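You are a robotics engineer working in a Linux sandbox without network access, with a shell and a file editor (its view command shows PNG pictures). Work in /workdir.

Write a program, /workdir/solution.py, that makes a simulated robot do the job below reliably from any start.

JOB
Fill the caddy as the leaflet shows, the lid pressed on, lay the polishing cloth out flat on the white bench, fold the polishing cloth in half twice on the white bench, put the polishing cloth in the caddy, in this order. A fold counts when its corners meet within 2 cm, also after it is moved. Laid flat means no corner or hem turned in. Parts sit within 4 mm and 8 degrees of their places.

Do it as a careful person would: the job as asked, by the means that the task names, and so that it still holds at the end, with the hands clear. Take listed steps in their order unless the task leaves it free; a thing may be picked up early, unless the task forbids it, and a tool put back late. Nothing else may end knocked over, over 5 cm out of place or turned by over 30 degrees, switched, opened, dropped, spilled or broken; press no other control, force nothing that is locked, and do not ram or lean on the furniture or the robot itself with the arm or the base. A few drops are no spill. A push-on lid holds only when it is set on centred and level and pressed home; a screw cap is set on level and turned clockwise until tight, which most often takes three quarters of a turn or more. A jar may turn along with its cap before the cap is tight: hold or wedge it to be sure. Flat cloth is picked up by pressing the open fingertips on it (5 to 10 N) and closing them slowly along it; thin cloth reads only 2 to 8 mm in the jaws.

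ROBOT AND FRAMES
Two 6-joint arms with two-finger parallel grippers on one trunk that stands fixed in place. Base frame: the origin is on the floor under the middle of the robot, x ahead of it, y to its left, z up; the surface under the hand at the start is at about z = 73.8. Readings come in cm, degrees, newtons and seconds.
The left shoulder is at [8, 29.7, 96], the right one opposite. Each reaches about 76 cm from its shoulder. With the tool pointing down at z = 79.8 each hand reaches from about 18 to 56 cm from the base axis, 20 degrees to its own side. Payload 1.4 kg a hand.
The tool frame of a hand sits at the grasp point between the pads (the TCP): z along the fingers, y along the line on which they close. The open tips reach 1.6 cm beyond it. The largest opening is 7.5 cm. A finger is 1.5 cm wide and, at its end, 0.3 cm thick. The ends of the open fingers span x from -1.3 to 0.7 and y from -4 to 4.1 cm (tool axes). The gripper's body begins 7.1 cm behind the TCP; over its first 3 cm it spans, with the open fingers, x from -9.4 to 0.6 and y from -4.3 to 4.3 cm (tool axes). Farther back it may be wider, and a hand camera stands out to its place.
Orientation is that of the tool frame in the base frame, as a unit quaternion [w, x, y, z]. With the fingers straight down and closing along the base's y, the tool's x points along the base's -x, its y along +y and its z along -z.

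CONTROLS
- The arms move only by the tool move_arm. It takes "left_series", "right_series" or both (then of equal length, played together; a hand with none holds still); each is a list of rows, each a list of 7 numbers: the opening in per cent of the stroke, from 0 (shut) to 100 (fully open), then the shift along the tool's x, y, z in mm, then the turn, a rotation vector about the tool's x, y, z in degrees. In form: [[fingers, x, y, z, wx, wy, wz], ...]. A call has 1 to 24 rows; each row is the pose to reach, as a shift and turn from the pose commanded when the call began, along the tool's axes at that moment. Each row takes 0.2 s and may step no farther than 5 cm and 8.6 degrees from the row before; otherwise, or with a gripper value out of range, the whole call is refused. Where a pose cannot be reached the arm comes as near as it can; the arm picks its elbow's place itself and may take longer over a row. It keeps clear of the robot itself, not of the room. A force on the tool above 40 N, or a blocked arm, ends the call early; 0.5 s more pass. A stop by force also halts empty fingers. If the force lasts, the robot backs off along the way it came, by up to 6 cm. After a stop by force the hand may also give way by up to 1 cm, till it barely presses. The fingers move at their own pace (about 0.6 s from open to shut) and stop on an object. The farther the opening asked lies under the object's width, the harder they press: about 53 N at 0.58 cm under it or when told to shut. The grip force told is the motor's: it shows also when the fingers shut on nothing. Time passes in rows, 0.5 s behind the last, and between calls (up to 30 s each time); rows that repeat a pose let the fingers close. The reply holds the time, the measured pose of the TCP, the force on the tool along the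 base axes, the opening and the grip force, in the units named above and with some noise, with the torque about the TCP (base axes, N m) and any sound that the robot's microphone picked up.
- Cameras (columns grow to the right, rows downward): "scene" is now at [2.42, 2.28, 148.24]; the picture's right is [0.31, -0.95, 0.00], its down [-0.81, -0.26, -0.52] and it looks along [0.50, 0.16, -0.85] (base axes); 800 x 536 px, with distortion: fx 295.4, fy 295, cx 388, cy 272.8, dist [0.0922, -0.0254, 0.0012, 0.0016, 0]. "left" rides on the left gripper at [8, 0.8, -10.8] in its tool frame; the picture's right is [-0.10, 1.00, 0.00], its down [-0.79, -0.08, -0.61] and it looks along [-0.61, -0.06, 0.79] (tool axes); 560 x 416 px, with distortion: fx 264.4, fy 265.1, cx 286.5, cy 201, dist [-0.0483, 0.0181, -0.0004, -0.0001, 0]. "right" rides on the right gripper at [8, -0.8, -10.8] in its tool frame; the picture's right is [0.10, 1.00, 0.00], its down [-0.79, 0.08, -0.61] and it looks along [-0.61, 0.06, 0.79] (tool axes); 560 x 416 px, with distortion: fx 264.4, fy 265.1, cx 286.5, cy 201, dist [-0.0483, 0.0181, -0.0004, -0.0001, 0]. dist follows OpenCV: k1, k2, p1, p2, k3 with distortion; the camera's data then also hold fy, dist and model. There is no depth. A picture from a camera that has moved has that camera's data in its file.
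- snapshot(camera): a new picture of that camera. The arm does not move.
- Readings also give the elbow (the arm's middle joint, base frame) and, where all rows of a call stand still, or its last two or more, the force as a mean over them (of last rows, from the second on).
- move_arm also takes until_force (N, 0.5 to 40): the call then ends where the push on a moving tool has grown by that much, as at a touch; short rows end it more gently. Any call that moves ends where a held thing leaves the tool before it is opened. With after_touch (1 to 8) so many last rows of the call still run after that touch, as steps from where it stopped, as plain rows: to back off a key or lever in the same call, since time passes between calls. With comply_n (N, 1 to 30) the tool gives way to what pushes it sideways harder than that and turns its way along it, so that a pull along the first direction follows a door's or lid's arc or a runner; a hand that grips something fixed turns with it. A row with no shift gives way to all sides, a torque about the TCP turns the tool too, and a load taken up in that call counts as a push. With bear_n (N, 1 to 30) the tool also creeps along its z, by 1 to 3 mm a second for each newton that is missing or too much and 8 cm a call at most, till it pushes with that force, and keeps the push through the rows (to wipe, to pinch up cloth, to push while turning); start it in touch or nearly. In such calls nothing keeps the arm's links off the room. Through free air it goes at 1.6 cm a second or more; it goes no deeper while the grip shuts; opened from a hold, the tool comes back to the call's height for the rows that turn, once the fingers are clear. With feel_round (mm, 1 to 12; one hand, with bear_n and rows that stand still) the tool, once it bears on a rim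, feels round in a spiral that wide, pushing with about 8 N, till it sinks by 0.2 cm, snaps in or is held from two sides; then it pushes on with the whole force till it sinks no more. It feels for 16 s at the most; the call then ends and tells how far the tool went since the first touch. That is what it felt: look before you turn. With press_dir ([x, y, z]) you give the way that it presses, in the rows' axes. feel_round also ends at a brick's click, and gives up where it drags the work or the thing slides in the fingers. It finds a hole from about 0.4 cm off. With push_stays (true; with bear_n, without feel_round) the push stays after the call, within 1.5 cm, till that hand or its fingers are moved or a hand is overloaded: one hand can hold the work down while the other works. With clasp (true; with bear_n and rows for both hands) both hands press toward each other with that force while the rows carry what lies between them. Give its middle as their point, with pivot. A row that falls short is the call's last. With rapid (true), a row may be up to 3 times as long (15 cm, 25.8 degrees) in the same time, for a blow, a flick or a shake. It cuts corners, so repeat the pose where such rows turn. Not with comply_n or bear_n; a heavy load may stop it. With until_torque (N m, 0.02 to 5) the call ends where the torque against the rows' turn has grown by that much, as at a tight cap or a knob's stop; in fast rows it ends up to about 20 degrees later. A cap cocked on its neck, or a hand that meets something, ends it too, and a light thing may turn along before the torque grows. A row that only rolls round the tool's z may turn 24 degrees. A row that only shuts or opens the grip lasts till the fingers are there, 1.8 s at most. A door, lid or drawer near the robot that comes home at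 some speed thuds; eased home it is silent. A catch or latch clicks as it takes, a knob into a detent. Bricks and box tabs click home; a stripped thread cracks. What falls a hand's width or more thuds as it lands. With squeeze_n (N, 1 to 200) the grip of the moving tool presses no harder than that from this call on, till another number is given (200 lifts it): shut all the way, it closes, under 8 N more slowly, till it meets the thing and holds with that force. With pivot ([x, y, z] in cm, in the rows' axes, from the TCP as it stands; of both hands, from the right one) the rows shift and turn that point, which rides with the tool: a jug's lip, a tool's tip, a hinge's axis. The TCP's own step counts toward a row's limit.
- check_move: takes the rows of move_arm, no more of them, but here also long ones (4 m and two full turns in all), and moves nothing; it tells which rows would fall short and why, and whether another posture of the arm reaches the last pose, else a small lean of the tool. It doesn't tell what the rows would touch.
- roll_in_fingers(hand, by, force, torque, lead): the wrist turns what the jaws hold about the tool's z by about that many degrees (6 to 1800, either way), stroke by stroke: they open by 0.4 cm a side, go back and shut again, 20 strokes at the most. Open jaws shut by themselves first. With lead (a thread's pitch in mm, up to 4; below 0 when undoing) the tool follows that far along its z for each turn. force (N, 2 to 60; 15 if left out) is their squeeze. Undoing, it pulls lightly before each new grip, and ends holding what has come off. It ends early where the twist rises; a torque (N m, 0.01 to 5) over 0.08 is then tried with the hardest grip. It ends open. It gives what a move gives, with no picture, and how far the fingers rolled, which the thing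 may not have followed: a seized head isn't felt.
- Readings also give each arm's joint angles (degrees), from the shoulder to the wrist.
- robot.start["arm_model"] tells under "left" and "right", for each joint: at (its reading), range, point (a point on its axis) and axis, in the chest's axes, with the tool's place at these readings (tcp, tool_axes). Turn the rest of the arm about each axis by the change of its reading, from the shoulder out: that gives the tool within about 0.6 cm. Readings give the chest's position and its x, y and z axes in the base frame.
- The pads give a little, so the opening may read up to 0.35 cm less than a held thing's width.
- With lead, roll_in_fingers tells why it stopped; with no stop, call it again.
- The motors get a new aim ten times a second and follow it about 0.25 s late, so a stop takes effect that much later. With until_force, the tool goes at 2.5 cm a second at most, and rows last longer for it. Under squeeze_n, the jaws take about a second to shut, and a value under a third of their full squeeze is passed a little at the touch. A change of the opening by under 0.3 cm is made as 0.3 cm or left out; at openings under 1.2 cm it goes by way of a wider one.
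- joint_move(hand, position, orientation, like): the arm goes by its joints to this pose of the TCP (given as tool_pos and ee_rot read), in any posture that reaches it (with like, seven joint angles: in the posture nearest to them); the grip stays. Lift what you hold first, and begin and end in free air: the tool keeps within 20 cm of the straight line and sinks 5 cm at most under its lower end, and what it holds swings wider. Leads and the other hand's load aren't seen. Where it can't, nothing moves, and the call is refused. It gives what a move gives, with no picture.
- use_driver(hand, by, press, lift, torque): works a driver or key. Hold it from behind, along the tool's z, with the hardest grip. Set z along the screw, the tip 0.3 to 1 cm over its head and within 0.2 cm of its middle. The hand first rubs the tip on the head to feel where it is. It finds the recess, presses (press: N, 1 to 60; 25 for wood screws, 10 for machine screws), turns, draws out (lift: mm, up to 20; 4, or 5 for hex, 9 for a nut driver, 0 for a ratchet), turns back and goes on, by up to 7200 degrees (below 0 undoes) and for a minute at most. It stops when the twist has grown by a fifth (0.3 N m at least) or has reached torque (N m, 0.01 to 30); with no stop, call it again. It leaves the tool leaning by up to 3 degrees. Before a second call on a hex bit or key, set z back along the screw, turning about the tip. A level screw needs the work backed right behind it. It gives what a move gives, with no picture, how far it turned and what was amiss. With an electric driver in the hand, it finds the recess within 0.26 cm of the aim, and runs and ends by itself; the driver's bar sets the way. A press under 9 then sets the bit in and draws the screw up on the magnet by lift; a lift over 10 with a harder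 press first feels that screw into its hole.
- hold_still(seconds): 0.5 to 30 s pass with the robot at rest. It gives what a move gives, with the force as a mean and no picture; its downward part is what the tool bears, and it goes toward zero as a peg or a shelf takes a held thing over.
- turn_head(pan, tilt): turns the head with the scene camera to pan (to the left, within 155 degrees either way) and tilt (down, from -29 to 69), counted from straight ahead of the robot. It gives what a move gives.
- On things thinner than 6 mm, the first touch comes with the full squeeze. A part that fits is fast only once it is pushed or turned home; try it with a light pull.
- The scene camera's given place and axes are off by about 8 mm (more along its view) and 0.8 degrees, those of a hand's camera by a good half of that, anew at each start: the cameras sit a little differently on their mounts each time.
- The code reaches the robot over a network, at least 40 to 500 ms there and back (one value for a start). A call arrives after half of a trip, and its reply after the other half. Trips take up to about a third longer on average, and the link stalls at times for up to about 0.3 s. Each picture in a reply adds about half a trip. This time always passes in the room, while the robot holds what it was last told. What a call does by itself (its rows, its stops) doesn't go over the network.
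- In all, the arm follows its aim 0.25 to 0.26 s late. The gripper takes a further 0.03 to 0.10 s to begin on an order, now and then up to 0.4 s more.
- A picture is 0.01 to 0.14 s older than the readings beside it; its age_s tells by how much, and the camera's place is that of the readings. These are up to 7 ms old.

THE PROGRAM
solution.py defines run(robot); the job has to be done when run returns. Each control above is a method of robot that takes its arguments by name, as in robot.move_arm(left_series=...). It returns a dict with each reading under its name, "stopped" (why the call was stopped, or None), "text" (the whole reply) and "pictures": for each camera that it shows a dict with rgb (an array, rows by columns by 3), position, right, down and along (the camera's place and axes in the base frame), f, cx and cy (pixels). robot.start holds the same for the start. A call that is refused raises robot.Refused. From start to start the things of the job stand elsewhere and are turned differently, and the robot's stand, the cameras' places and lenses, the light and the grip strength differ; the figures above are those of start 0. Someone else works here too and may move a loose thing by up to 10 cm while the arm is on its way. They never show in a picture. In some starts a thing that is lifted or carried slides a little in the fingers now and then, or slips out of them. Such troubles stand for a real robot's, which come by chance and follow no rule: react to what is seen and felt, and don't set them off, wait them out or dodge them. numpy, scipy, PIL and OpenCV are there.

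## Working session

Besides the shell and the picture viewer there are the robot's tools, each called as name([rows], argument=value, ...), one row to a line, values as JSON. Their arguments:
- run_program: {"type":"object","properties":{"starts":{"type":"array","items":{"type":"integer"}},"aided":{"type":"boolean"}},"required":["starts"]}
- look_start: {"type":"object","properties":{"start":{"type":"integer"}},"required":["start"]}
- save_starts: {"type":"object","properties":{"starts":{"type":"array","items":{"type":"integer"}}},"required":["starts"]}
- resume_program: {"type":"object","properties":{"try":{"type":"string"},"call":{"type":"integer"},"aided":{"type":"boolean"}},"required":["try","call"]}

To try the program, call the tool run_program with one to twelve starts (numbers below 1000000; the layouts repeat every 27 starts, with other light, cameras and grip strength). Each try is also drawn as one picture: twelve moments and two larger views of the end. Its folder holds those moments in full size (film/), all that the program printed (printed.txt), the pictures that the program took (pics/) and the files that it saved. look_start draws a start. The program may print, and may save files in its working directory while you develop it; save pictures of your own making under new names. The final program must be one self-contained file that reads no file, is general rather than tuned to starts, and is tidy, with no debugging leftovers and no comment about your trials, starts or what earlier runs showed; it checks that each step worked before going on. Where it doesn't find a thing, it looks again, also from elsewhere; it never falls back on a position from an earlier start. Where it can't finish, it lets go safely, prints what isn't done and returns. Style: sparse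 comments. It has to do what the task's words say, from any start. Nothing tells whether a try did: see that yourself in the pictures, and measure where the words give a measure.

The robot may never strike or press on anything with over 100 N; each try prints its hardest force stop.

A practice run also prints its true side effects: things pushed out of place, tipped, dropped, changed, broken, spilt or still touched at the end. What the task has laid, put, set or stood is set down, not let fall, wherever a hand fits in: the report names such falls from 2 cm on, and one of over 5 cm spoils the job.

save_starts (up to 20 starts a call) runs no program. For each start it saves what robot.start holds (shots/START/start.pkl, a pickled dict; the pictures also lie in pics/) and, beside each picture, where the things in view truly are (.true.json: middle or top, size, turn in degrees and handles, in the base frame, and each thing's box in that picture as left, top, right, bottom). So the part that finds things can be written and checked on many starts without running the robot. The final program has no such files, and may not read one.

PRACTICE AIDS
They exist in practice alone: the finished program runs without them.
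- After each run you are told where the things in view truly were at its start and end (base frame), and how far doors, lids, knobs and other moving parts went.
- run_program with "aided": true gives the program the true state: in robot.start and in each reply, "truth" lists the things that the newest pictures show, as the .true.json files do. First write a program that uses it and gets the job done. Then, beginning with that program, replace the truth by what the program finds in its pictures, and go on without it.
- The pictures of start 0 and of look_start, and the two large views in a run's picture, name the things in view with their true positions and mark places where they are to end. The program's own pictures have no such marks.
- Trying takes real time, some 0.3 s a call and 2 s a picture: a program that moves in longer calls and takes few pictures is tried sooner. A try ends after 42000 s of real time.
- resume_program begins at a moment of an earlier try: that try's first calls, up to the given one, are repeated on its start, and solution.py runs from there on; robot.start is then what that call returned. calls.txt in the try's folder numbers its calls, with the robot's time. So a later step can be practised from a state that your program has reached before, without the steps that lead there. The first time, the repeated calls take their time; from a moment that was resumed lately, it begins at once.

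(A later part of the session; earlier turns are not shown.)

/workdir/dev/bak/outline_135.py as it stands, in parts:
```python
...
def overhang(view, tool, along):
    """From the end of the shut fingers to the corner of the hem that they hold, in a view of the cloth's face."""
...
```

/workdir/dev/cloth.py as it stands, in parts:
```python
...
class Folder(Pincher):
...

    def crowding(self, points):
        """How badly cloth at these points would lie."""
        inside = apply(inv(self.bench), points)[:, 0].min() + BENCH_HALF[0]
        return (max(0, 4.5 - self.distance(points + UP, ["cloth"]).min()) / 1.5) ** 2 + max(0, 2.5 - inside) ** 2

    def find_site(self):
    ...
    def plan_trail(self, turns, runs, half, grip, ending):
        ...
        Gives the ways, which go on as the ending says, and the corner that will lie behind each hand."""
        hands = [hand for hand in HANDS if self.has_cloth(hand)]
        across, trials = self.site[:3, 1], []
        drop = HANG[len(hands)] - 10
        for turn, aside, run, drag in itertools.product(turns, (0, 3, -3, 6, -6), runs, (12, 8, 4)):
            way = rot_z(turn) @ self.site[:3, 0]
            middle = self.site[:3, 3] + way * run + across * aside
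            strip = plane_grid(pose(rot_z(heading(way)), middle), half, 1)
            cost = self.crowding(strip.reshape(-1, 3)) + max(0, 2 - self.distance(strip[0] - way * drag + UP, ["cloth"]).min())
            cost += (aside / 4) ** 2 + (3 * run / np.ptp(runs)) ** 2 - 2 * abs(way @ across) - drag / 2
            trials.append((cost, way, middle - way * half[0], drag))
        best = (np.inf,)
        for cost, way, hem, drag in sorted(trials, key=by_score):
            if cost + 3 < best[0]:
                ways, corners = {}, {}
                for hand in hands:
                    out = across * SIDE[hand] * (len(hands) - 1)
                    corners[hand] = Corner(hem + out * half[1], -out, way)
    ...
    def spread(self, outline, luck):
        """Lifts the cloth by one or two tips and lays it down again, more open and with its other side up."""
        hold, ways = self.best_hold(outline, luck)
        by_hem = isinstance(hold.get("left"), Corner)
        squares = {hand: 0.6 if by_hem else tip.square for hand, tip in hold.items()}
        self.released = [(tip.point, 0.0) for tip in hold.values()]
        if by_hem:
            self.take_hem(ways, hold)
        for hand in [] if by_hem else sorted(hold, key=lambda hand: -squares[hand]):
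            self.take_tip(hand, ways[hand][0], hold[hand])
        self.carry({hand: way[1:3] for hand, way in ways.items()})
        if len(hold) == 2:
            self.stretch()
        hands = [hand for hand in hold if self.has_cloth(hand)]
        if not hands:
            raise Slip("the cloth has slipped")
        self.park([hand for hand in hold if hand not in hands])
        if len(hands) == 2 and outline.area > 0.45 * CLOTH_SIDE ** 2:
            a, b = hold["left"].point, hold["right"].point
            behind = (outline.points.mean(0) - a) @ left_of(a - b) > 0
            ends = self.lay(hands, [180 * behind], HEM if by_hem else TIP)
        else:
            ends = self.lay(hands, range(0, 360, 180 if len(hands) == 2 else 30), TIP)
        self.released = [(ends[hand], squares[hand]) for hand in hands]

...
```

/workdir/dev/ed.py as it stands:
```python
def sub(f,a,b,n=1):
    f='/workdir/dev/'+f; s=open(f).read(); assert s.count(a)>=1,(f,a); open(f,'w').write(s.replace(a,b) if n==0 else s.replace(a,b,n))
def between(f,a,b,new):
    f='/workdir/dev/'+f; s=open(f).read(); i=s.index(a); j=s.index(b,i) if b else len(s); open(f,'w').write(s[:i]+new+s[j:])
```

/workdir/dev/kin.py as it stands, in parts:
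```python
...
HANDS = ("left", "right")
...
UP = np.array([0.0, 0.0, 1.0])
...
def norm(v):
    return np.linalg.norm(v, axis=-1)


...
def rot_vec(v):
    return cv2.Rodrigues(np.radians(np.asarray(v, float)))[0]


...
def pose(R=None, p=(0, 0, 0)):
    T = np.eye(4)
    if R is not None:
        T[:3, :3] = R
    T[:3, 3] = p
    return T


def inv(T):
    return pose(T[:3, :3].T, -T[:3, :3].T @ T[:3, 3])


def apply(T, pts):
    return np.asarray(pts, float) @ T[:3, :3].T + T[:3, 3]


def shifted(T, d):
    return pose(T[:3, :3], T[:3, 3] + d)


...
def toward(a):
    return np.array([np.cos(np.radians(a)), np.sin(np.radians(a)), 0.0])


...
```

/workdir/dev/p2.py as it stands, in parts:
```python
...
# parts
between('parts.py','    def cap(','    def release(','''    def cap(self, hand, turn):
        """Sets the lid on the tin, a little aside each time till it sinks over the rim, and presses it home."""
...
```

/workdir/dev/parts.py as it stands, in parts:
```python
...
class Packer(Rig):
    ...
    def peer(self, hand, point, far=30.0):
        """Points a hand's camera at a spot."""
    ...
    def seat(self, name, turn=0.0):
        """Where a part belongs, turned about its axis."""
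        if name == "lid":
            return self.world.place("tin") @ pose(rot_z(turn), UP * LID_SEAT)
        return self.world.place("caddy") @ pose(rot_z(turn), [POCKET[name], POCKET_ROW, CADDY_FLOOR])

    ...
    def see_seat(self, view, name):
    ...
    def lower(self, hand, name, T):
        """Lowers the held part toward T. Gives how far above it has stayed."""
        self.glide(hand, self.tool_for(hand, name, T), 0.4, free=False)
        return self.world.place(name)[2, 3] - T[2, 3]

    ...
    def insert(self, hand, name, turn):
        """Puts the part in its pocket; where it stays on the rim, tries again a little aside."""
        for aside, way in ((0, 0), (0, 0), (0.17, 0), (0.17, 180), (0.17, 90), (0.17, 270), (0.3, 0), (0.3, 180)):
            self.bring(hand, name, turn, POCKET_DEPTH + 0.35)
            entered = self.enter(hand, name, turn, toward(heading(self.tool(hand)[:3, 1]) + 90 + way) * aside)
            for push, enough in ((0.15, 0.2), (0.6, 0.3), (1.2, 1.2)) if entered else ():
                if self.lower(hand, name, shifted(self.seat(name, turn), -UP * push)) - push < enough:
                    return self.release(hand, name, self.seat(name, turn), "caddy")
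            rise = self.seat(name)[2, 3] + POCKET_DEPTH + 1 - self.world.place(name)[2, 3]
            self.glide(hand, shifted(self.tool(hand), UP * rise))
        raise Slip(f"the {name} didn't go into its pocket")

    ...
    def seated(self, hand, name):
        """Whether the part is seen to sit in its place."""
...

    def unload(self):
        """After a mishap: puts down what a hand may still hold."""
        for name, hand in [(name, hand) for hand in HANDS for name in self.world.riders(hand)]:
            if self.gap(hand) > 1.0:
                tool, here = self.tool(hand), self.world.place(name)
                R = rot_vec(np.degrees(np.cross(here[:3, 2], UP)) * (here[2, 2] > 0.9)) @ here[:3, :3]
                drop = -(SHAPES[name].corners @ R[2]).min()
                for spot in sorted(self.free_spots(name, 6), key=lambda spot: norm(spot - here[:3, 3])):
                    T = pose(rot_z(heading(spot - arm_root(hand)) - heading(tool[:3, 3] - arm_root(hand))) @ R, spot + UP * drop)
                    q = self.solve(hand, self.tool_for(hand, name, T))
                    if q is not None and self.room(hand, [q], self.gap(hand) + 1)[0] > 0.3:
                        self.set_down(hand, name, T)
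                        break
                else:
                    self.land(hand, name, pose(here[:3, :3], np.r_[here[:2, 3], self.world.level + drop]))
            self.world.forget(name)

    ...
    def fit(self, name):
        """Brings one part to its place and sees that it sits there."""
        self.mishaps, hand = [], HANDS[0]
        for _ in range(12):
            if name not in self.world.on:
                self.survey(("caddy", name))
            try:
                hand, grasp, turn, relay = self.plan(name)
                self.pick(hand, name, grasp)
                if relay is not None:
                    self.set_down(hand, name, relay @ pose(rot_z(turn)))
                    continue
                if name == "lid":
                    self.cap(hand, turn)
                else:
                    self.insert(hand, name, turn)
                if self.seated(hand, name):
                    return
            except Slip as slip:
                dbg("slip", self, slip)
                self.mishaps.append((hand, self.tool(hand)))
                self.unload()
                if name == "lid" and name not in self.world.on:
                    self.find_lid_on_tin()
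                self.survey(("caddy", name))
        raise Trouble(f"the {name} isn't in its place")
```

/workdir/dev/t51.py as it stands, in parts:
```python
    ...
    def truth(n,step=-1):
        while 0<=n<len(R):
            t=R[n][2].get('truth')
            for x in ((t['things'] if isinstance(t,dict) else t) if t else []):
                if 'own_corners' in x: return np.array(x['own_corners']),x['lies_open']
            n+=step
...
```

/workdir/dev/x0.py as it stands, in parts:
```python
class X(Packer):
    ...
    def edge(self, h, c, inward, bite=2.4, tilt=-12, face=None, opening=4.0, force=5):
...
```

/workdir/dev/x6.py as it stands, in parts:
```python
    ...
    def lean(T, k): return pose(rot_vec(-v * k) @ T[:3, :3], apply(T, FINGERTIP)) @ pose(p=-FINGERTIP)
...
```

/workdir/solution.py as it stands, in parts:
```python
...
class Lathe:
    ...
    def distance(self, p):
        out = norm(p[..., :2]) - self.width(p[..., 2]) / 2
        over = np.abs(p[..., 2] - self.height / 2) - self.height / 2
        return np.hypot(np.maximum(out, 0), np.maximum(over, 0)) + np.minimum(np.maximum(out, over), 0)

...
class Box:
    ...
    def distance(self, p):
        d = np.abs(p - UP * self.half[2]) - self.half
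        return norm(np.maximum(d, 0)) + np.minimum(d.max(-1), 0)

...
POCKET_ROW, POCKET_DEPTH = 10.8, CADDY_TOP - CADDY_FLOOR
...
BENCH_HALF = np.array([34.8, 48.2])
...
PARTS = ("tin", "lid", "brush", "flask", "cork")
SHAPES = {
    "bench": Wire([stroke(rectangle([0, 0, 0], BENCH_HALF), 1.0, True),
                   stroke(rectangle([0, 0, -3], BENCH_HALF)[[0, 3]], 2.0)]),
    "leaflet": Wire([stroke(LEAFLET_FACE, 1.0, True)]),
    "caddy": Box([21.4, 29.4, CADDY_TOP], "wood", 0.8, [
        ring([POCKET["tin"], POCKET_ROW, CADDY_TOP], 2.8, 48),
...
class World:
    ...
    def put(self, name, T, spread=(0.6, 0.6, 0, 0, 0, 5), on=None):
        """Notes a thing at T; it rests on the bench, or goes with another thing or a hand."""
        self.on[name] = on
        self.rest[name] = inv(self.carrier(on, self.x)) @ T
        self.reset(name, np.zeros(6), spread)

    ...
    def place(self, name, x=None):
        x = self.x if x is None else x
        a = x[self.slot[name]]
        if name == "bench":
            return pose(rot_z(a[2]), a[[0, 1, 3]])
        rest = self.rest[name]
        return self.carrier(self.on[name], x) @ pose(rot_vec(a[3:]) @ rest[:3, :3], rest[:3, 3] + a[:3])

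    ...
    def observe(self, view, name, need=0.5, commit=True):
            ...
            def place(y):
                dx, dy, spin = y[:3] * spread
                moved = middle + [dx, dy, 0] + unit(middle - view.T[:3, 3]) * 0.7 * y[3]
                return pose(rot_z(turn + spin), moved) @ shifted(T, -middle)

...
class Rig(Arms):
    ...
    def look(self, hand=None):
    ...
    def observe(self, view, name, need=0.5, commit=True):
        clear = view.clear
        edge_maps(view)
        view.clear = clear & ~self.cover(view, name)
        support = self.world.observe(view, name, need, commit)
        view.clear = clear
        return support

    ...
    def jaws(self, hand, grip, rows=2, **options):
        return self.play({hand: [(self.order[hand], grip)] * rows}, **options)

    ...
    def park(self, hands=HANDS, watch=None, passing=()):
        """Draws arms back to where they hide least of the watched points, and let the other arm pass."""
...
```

```bash
cd /workdir; cat dev/body.py; sed -n 115,254p dev/shapes.py; cat dev/nocloth.py; cat dev/rp.py | head -40
```

```text
# ---------------------------------------------------------------- the robot's body

STROKE = 7.5
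FINGER_OUTLINE = np.array([[0.77, 1.96, -4.86], [0.7, 0.67, -1.58], [0.64, 0.13, 1.55], [0.0, 0, 1.37],
                           [-0.65, 0, 1.26], [-2.12, 0, -0.54], [-4.02, 0, -3.57]])
FINGER_BODY = np.array([[x, y, z] for z, far, thick in (
    (1.4, -0.65, 0.3), (0.6, -1.25, 0.4), (-0.3, -2.0, 0.5), (-1.3, -2.6, 0.7), (-2.4, -3.3, 1.05),
    (-3.6, -4.05, 1.5), (-5.2, -5.1, 2.15), (-7.1, -6.2, 2.3))
    for x in np.linspace(0.72, far, 3 if z > -2 else 5) for y in (0, thick)])
FINGER_SLIDE = np.vstack([rectangle([-4.3, 0.3, z], [5.1, 2.2]) for z in (-6.8, -9.5)])
PALM = np.array([[x, y, z] for x in np.linspace(-9.4, 0.7, 6) for y in np.linspace(-4.3, 4.3, 5)
                 for z in (-6.9, -10.2) if z > -8 or abs(y) > 4])
CAMERA_SIZE = 1.6
SHELF = Box([23.5, 81, 4])
SHELF_AT = np.array([3.5, 0, 85.6])
BALL = unit([[a, b, c] for a in (-1, 0, 1) for b in (-1, 0, 1) for c in (-1, 0, 1) if a or b or c])


def both_fingers(points, gap):
    return [(points + [0, gap / 2, 0]) * [1, s, 1] for s in (1, -1)]


def gripper_parts(gap):
    return both_fingers(FINGER_BODY, gap) + both_fingers(FINGER_SLIDE, gap) + [PALM]


def tip_drop(R, gap=0.0):
    """How far the lowest point of the fingers lies below the TCP."""
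    return -(np.vstack(both_fingers(FINGER_OUTLINE[2:], gap)) @ R[2, :3]).min()


def limbs(hand, q):
    """Upper arm, elbow, forearm, wrist, two motors, camera stalk and camera as (end, end, radius)."""
    T, (shoulder, elbow, fore, wrist) = chain(hand, q)
    bend = elbow + rot_z(q[0]) @ rot_y(q[1] + q[2] - 90) @ [5, 0, 5.5]
    motor, foot, lens = apply(T, [[-4.4, 0, -11], [-2, 0, -12.5], [8.6, 0.8 * SIDE[hand], -11.6]])
    knuckle = wrist + rot_z(q[0]) @ rot_y(sum(q[1:4]) - 90) @ [-1, 0, 5.5]
    return [(shoulder, elbow, 4.2), (elbow, bend, 5.4), (bend, fore, 4.6), (fore, wrist, 4.8), (wrist, knuckle, 3.4),
            (wrist, motor, 3.4), (foot, lens, 0.8), (lens, lens, CAMERA_SIZE)]


def limb_balls(hand, q):
    a, b, radius = (np.array(v) for v in zip(*limbs(hand, q)))
    t = np.linspace(0, 1, 5)[:, None]
    return (a[:, None] + t * (b - a)[:, None]).reshape(-1, 3), np.repeat(radius, len(t))


def arm_balls(hand, q):
    """Arm and hand as balls, with the gap that the robot keeps between the arms' links."""
    centres, radii = limb_balls(hand, q)
    radii[:25] += np.repeat([1, 1, 1, 1, 2], 5)
    return np.c_[np.vstack([centres, apply(fk(hand, q), [[-4.4, 0, -8], [-1, 0, -2]])]), np.r_[radii, 5.5, 2.5]]


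def apart(a, b):
    return (spatial.distance.cdist(a[:, :3], b[:, :3]) - a[:, 3:] - b[:, 3]).min()


def bent(q, least):
    """The same posture with the elbow bent at least so far."""
    return q + max(0, least - q[2]) * np.array([0, -0.5, 1, -0.5, 0, 0])


def row_share(hand, a, b):
    """The step between two sets of joint readings, as a share of the longest row."""
    step = untwist(inv(fk(hand, a)) @ fk(hand, b))
    return max(norm(step[:3]) / 5.0, norm(step[3:]) / 8.6)


class Trouble(Exception):
    """The job can't go on."""


class Slip(Trouble):
    """A step went wrong and may be tried again."""


class Blocked(Slip):
    """A step can't be done with things lying as they do."""


class Arms:
    """Drives the soft joints. Friction makes each trail its order by a slack, which is learnt on the way."""

    STIFFNESS = np.array([1.3, 1.25, 1.3, 0.37, 0.25, 0.25])

    def __init__(self, robot):
        self.robot = robot
        self.q, self.heard = {}, []
        self.synced = dict.fromkeys(HANDS, False)
        self.read(robot.start)
        self.order = dict(self.q)
        self.way = {hand: np.zeros(6) for hand in HANDS}
        self.lag = {hand: np.c_[np.zeros(6), [0.26, 0.88, 0.56, 0.5, 0.48, 0.38]] for hand in HANDS}
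        self.doubt = {hand: np.tile(np.diag([0.1, 0.02]), (6, 1, 1)) for hand in HANDS}
        self.grip = {hand: self.gap(hand) if self.state[hand + "_finger_force"] < 5 else 0.0 for hand in HANDS}

    def read(self, reply):
        if "left_tool_pos" in reply:
            self.state = reply
            for hand in HANDS:
                R = Rotation.from_quat(np.roll(reply[hand + "_ee_rot"], -1)).as_matrix()
                self.q[hand] = ik(hand, pose(R, reply[hand + "_tool_pos"]), False)
                self.synced[hand] &= not self.overstretched(hand)
        if reply.get("heard"):
            self.heard.append(str(reply["heard"]))
        return reply

    def gap(self, hand):
        return self.state[hand + "_finger_gap"]

    def overstretched(self, hand):
        return self.state[hand + "_joint angles"][3] < 10

    def sync(self, hand):
        """Makes the commanded pose a known one, with the elbow up; for a hand in free air."""
        if not self.synced[hand]:
            q = bent(self.q[hand], 30 * self.overstretched(hand))
            T, side = fk(hand, q), SIDE[hand]
            try:
                reply = self.robot.joint_move(hand=hand, position=T[:3, 3].tolist(),
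                                              orientation=np.roll(Rotation.from_matrix(T[:3, :3]).as_quat(), 1).tolist(),
                                              like=np.r_[-side * q[0], q[1], 0, q[2:4], 90 + side * q[4], -side * q[5]].tolist())
            except self.robot.Refused:
                return
            self.read(reply)
            self.order[hand], self.way[hand], self.synced[hand] = q, np.zeros(6), not reply["stopped"]
            self.lag[hand][:, 0] = 0

    def play(self, orders, **options):
        """Plays each hand's (joint orders, opening) rows together. Gives why they ended early, if so."""
        rows = {hand: [(self.order[hand], self.grip[hand])] for hand in orders}
        for k in range(max(map(len, orders.values()))):
            goal = {hand: series[min(k, len(series) - 1)] for hand, series in orders.items()}
            for count in itertools.count(2):
                steps = {hand: np.linspace(rows[hand][-1][0], goal[hand][0], count) for hand in orders}
                if all(row_share(hand, a, b) < 0.93 for hand, qs in steps.items() for a, b in zip(qs, qs[1:])):
                    break
            for hand, qs in steps.items():
                rows[hand] += [(q, goal[hand][1]) for q in qs[1:]]
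        scale = np.repeat([10, 1], 3)
        for first in range(1, max(map(len, rows.values())), 24):
            series = {}
            for hand in orders:
                back = inv(fk(hand, self.order[hand]))
                part = rows[hand][first:first + 24]
                series[hand + "_series"] = [
                    np.r_[np.clip(100 * grip / STROKE, 0, 100), untwist(back @ fk(hand, q)) * scale].tolist()
                    for q, grip in part]
                self.order[hand], self.grip[hand] = part[-1]
            reply = self.read(self.robot.move_arm(**series, **options))
            why = reply["stopped"] or next((f"short: {v}" for k, v in reply.items() if "out of reach" in k), None)
            if why:
                self.synced = dict.fromkeys(HANDS, False)
                for hand in orders:
                    self.order[hand], self.way[hand] = self.q[hand], np.zeros(6)
                return why
        return None

    def follow(self, paths, free=True, pushes=None, **options):
        """Makes the joints themselves follow the rows; learns from where they end up if the hand is free."""
        orders, moved, start = {}, {}, dict(self.q)
        for hand, path in paths.items():
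            at, (sag, slack) = self.q[hand], self.lag[hand].T
            orders[hand], moved[hand] = [], np.zeros(6, bool)
            for (q, grip), force in zip(path, np.ones((len(path), 3)) * (pushes[hand] if pushes else 0)):
                going = np.abs(q - at) > 0.04
                self.way[hand] = np.where(going, np.sign(q - at), self.way[hand])
                at = np.where(going, q, at)
                moved[hand] |= going
                lead = self.way[hand] * slack * np.where(moved[hand], 1, 0.7) + self.give(hand, q, force)
                orders[hand].append((at + sag + lead, grip))
        why = self.play(orders, **options)
        for hand, path in paths.items() if free and not why else []:
            miss, P = path[-1][0] - self.q[hand], self.doubt[hand]
            drift = 0.012 + min(0.003 * norm(self.q[hand] - start[hand]), 0.08) if self.synced[hand] else 1.0
            P += np.array([0.3, 1, 1, 1, 0.4, 0.4])[:, None, None] * np.diag([drift, 0.0003])
            H = np.c_[np.ones(6), self.way[hand]] * moved[hand][:, None]
            spread = (P @ H[..., None])[..., 0]
            gain = spread / ((spread * H).sum(1, keepdims=True) + 0.04 + 0.2 * (self.q[hand][2] < 40))
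            self.lag[hand] = np.clip(self.lag[hand] + gain * np.clip(miss, -2.5, 2.5)[:, None], [-3, 0], [3, 1.5])
            self.synced[hand] &= np.abs(miss).max() < 4
            P -= gain[..., None] * spread[:, None]
        dbg("follow", self, paths, why)
        return why

    def give(self, hand, q, force):
        return np.degrees(jacobian(hand, q)[:3].T) @ force / 100 / self.STIFFNESS

    def pushing(self, hand, q, force):
        """The orders with which the tool, held at q, pushes with this force."""
        give, (sag, slack) = self.give(hand, q, force), self.lag[hand].T
        return q + sag + give + slack * np.clip(give, -1, 1) * 0.6
    def edges(self, eye):
        parts = [shape.edges(apply(inv(T), eye)) for shape, T in self.members]
        return joined([(apply(T, P), D @ T[:3, :3].T) for (P, D), (_, T) in zip(parts, self.members)])


class Sunk:
    """The part of a shape that stands out of a pocket."""

    def __init__(self, shape, depth):
        self.shape, self.depth = shape, depth

    def edges(self, eye):
        P, D = self.shape.edges(eye)
        return P[P[:, 2] > self.depth], D[P[:, 2] > self.depth]


def contrast(a, b):
    """Colour step between two sides of an edge, nearly free of the light's level."""
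    level = (a + b).mean(-1, keepdims=True) / 2 + 25
    d = (b - a) / level
    mean = (a + b) / 2 / level
    light = (d * mean).sum(-1) / np.maximum((mean * mean).sum(-1), 1e-3)
    return np.hypot(d.mean(-1), 1.6 * norm(d - light[..., None] * mean))


def edge_pixels(view, shape, T):
    """Visible edge points of a shape at T (camera axes): points, pixels, normals."""
    P, D = shape.edges(inv(T)[:3, 3])
    local = apply(T, P)
    px = view.pixels(local)
    along = unit(view.pixels(apply(T, P + 0.02 * D)) - px)
    seen = view.shows(px) & (local[:, 2] > 1)
    return P[seen], px[seen], np.c_[-along[seen, 1], along[seen, 0]]


def seek_edges(view, px, normal, reach):
    """Distance along each normal to the likeliest edge, and that edge's strength."""
    steps = np.arange(-reach - 2, reach + 2.01, 0.5)
    along = np.c_[normal[:, 1], -normal[:, 0]]
    grid = (px[:, None, None] + steps[:, None, None] * normal[:, None, None]
            + np.array([-1.5, 0, 1.5])[:, None] * along[:, None, None])
    line = sample(view.smooth, grid).mean(2)
    slope = norm(line[:, 4:] - line[:, :-4])
    low, mid, high = slope[:, :-2], slope[:, 1:-1], slope[:, 2:]
    strength = contrast(line[:, :-6], line[:, 6:]) * ((mid >= low) & (mid > high))
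    at = steps[3:-3] + 0.25 * np.clip((high - low) / np.maximum(2 * mid - low - high, 1e-6), -1, 1)
    strength *= view.shows(px[:, None] + at[..., None] * normal[:, None])
    best = np.argmax(np.sqrt(np.clip(strength - 0.04, 0, 0.5)) * np.exp(-(at / reach) ** 2), 1)
    rows = np.arange(len(px))
    return at[rows, best], strength[rows, best]


Fit = namedtuple("Fit", "x information support")


def fit_edges(items, place, spread, reaches=(8, 5, 3, 2, 2), start=None):
    """Fits the parameters x of place(x), the poses of the items (view, shape) in camera axes."""
    spread = np.asarray(spread, float)
    x = np.zeros(len(spread)) if start is None else np.array(start, float)
    prior = np.diag(spread ** -2.0)
    for reach in reaches:
        marks = []
        for (view, shape), T in zip(items, place(x)):
            P, px, normal = edge_pixels(view, shape, T)
            d, strength = seek_edges(view, px, normal, reach) if len(P) else (np.zeros(0), np.zeros(0))
            marks.append((view, P, px + d[:, None] * normal, normal, np.clip((strength - 0.04) / 0.12, 0, 1)))

        def misses(y):
            return np.concatenate([((view.pixels(apply(T, P)) - goal) * normal).sum(1)
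                                   for (view, P, goal, normal, _), T in zip(marks, place(y))])

        trust = np.concatenate([m[4] for m in marks])
        r = misses(x)
        J = np.column_stack([(misses(x + 0.01 * e) - r) / 0.01 for e in np.eye(len(x))])
        step = np.zeros(len(x))
        for scale in (reach * 0.8, reach * 0.5, reach * 0.35, reach * 0.35):
            w = trust / (1 + ((r + J @ step) / scale) ** 2) ** 2
            information = J.T @ (w[:, None] * J) / 2.0
            step = -np.linalg.solve(information + prior, J.T @ (w * r) / 2.0 + prior @ x)
        x = x + step
    counts = [len(m[1]) for m in marks]
    good = np.split(trust * (np.abs(r + J @ step) < 1.0), np.cumsum(counts)[:-1])
    return Fit(x, information, [g.sum() / max(len(g), 8) for g in good])


def edge_maps(view):
    """Edge strength across eight directions."""
    if not hasattr(view, "maps"):
        soft = cv2.GaussianBlur(view.smooth, (0, 0), 0.8)
        gx, gy = (cv2.Sobel(soft, cv2.CV_32F, *o, scale=0.2) for o in ((1, 0), (0, 1)))
        raw = []
        for a in np.arange(8) * np.pi / 8:
            g = gx * np.float32(np.cos(a)) + gy * np.float32(np.sin(a))
            raw.append(contrast(soft - g, soft + g))
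        view.maps = []
        for k in range(8):
            m = np.clip((raw[k] - 1.2 * raw[(k + 4) % 8] - 0.03) / 0.2, 0, 1).astype(np.float32)
            m = cv2.GaussianBlur(cv2.dilate(m * view.clear, np.ones((3, 3), np.uint8)), (0, 0), 1.0)
            view.maps.append(np.where(view.clear, m, 0.25))
        view.maps = np.array(view.maps, np.float32)
    return view.maps


def best_shift(view, shape, T, reach):
    """The shift in the picture that lays most of the shape's edges on edges, and its score."""
    _, px, normal = edge_pixels(view, shape, T)
    if len(px) < 8:
        return np.zeros(2), 0.0
    maps = np.pad(edge_maps(view), ((0, 0), (reach, reach), (reach, reach)), constant_values=0.25)
    kinds = np.round(np.arctan2(normal[:, 1], normal[:, 0]) / (np.pi / 8)).astype(int) % 8
    size = 2 * reach + 1
    score = sum(maps[k, y:y + size, x:x + size] for k, (x, y) in zip(kinds, np.round(px).astype(int))) / len(px)
    y, x = np.unravel_index(np.argmax(score), score.shape)
    return np.array([x - reach, y - reach], float), float(score[y, x])


def locate(view, shape, place, count):
    """Edge fit of parameters that have unit spread, searching widely where that spread is large."""
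    x0, ones = np.zeros(count), np.ones(count)
    P, px, _ = edge_pixels(view, shape, place(x0))
    if len(P) < 10:
        return None
    J = np.stack([(view.pixels(apply(place(0.01 * e), P)) - px) / 0.01 for e in np.eye(count)], -1)
    drift = J.mean(0)
    doubt = np.sqrt((J ** 2).sum() / len(P) / 2)
    starts = [x0]
    if doubt > 1.5:
        undo = np.linalg.pinv(drift)
        rest = (J - drift).reshape(-1, count) @ (np.eye(count) - undo @ drift)
        _, size, ways = np.linalg.svd(rest / np.sqrt(2 * len(P)), full_matrices=False)
        steps = [np.linspace(-2.2, 2.2, 2 * n + 1) if n else [0.0] for n in np.minimum(size[:2] * 0.7, 3).astype(int)]
        trials = []
        for x in (a * ways[0] + b * ways[1] for a in steps[0] for b in steps[1]):
            shift, score = best_shift(view, shape, place(x), int(min(3 * doubt + 2, 70)))
            x = x + undo @ shift
            trials.append((score - 0.004 * x @ x, x))
        starts = [x for _, x in sorted(trials, key=lambda t: -t[0])[:2]] + starts * int(doubt < 5)
    reaches = (7, 5, 3, 2, 2) if doubt > 3 else (4, 3, 2, 2)
    fits = [fit_edges([(view, shape)], lambda y: [place(y)], ones, reaches, x) for x in starts]
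    return max(fits, key=lambda f: f.support[0] - 0.004 * f.x @ f.x)

Folder.pack_cloth = lambda self: setattr(self, "untidy", 0)
import pickle,sys,glob
R=pickle.load(open(glob.glob('/workdir/runs/%s_start%s/replies.pkl'%(sys.argv[1],sys.argv[2]))[0],'rb'));h=sys.argv[3]
for k in map(int,sys.argv[4:]):
    n,a,r=R[k];print(k,n,*[r.get(h+x) for x in('_tool_pos','_joint angles','_wrist_force','_wrist_torque')],{x[:40]:str(v)[:200] for x,v in r.items() if v and not x.startswith(('left_','right_','chest','head','clock','truth','pictures'))})
```

```bash
cd /workdir/dev; mkdir -p bak/143; cp {kin,view,shapes,body,world,find,rig,parts,outline,hands,cloth,job}.py ../solution.py bak/143/
python - <<'E'
from ed import *
sub('parts.py','''                if self.lower(hand, name, shifted(self.seat(name, turn), -UP * push)) - push < enough:
                    return self.release''','''                above = self.lower(hand, name, shifted(self.seat(name, turn), -UP * push)) - push
                if above < enough:
                    if name == "brush":
                        # Pushing bends the arm outward, which tips the brush.
                        self.lower(hand, name, shifted(self.seat(name, turn), UP * above))
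                    return self.release''')
sub('parts.py','''    def unload(self):''','''    def leans(self, hand, name):
        """Whether a slim part has stayed leaning on its pocket's rim, which shows best from above."""
        def support(lean):
            T = self.seat(name) @ waist @ pose(rot_vec(lean)) @ inv(waist)
            self.world.put(name, T, [0.08, 0.08, 0.05, 1, 1, 0], "caddy")
            return self.observe(view, name, commit=False) - 0.02 * lean.any()

        waist, middle, close = pose(p=UP * POCKET_DEPTH / 2), UP * SHAPES[name].height / 2, False
        with contextlib.suppress(Blocked):
            close = any(self.peer(hand, apply(self.seat(name), middle), far) for far in (26, 34, 44))
        if not close:
            self.park()
        view = self.look(hand if close else None)
        self.see_seat(view, None)
        dbg("leans", self, close, np.array([support(6.5 * toward(way) * (way < 360)) for way in range(360, -1, -45)]))
        support(max([np.zeros(3)] + [6.5 * toward(way) for way in range(0, 360, 45)], key=support))
        self.observe(view, name)
        dbg("leaning", self, apply(inv(self.seat(name)) @ self.world.place(name), middle)[:2])
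        return norm(apply(inv(self.seat(name)) @ self.world.place(name), middle)[:2]) > 0.33

    def unload(self):''')
sub('parts.py','''        self.mishaps, hand = [], HANDS[0]''','''        self.mishaps, hand, leant = [], HANDS[0], 0''')
sub('parts.py','''                if self.seated(hand, name):
                    return
''','''                if self.seated(hand, name):
                    if name != "brush" or not self.leans(hand, name):
                        return
                    leant += 1
                    if leant == 4:
                        print(f"The {name} is in its pocket, but may lean by over 4 mm.")
                        return
''')
sub('cloth.py','''        self.park([hand for hand in hold if hand not in hands])
''','''        for hand in set(hold) - set(hands):
            self.jaws(hand, 4.0)
            self.park([hand])
''')
sub('cloth.py','''    def crowding(self, points):
        """How badly cloth at these points would lie."""
        inside = apply(inv(self.bench), points)[:, 0].min() + BENCH_HALF[0]
        return (max(0, 4.5 - self.distance(points + UP, ["cloth"]).min()) / 1.5) ** 2 + max(0, 2.5 - inside) ** 2
''','''    def overhang(self, points):
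        """How far points reach past the bench's near edge."""
        return -BENCH_HALF[0] - apply(inv(self.bench), points)[:, 0].min()

    def crowding(self, points):
        """How badly cloth at these points would lie."""
        return (max(0, 4.5 - self.distance(points + UP, ["cloth"]).min()) / 1.5) ** 2 + max(0, 2.5 + self.overhang(points)) ** 2
''')
sub('cloth.py','''            cost = self.crowding(strip.reshape(-1, 3)) + max(0, 2 - self.distance(strip[0] - way * drag + UP, ["cloth"]).min())
''','''            start = strip[0] - way * drag
            cost = self.crowding(strip.reshape(-1, 3)) + max(0, 2 - self.distance(start + UP, ["cloth"]).min())
            cost += max(0, self.overhang(start)) * (len(hands) == 1)
''')
E
cat > brushtest.py <<'E'

LIMIT = 840
_fit, _lower = Folder.fit, Folder.lower
Folder.pack_cloth = lambda self: setattr(self, "untidy", 0)
Folder.fit = lambda self, name: _fit(self, name) if name in PARTS[:3] else None
def _first_without(self, hand, name, T):
    import sys
    f = sys._getframe(1)
    if name == "brush" and f.f_code.co_name == "insert" and not hasattr(self, "skipped") and "above" in f.f_locals and abs(T[2, 3] - self.seat(name)[2, 3] - f.f_locals["above"]) < 1e-9:
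        self.skipped = True
        return 0
    return _lower(self, hand, name, T)
Folder.lower = _first_without
def dbg_leaning(rig, m):
    s = 'LEAN seen %.2f true tilt %s' % (norm(m), _D.truth['round wax brush']['tilt'])
    say(s); _D.notes.append(s)
E
python build.py job brushtest && cat >> ../solution.py <<'E'
    raise RuntimeError("partial practice build")
E
grep -n "def toward" -A3 kin.py
```

```text
3425 lines
93:def toward(a):
94-    return np.array([np.cos(np.radians(a)), np.sin(np.radians(a)), 0.0])
95-
96-
```

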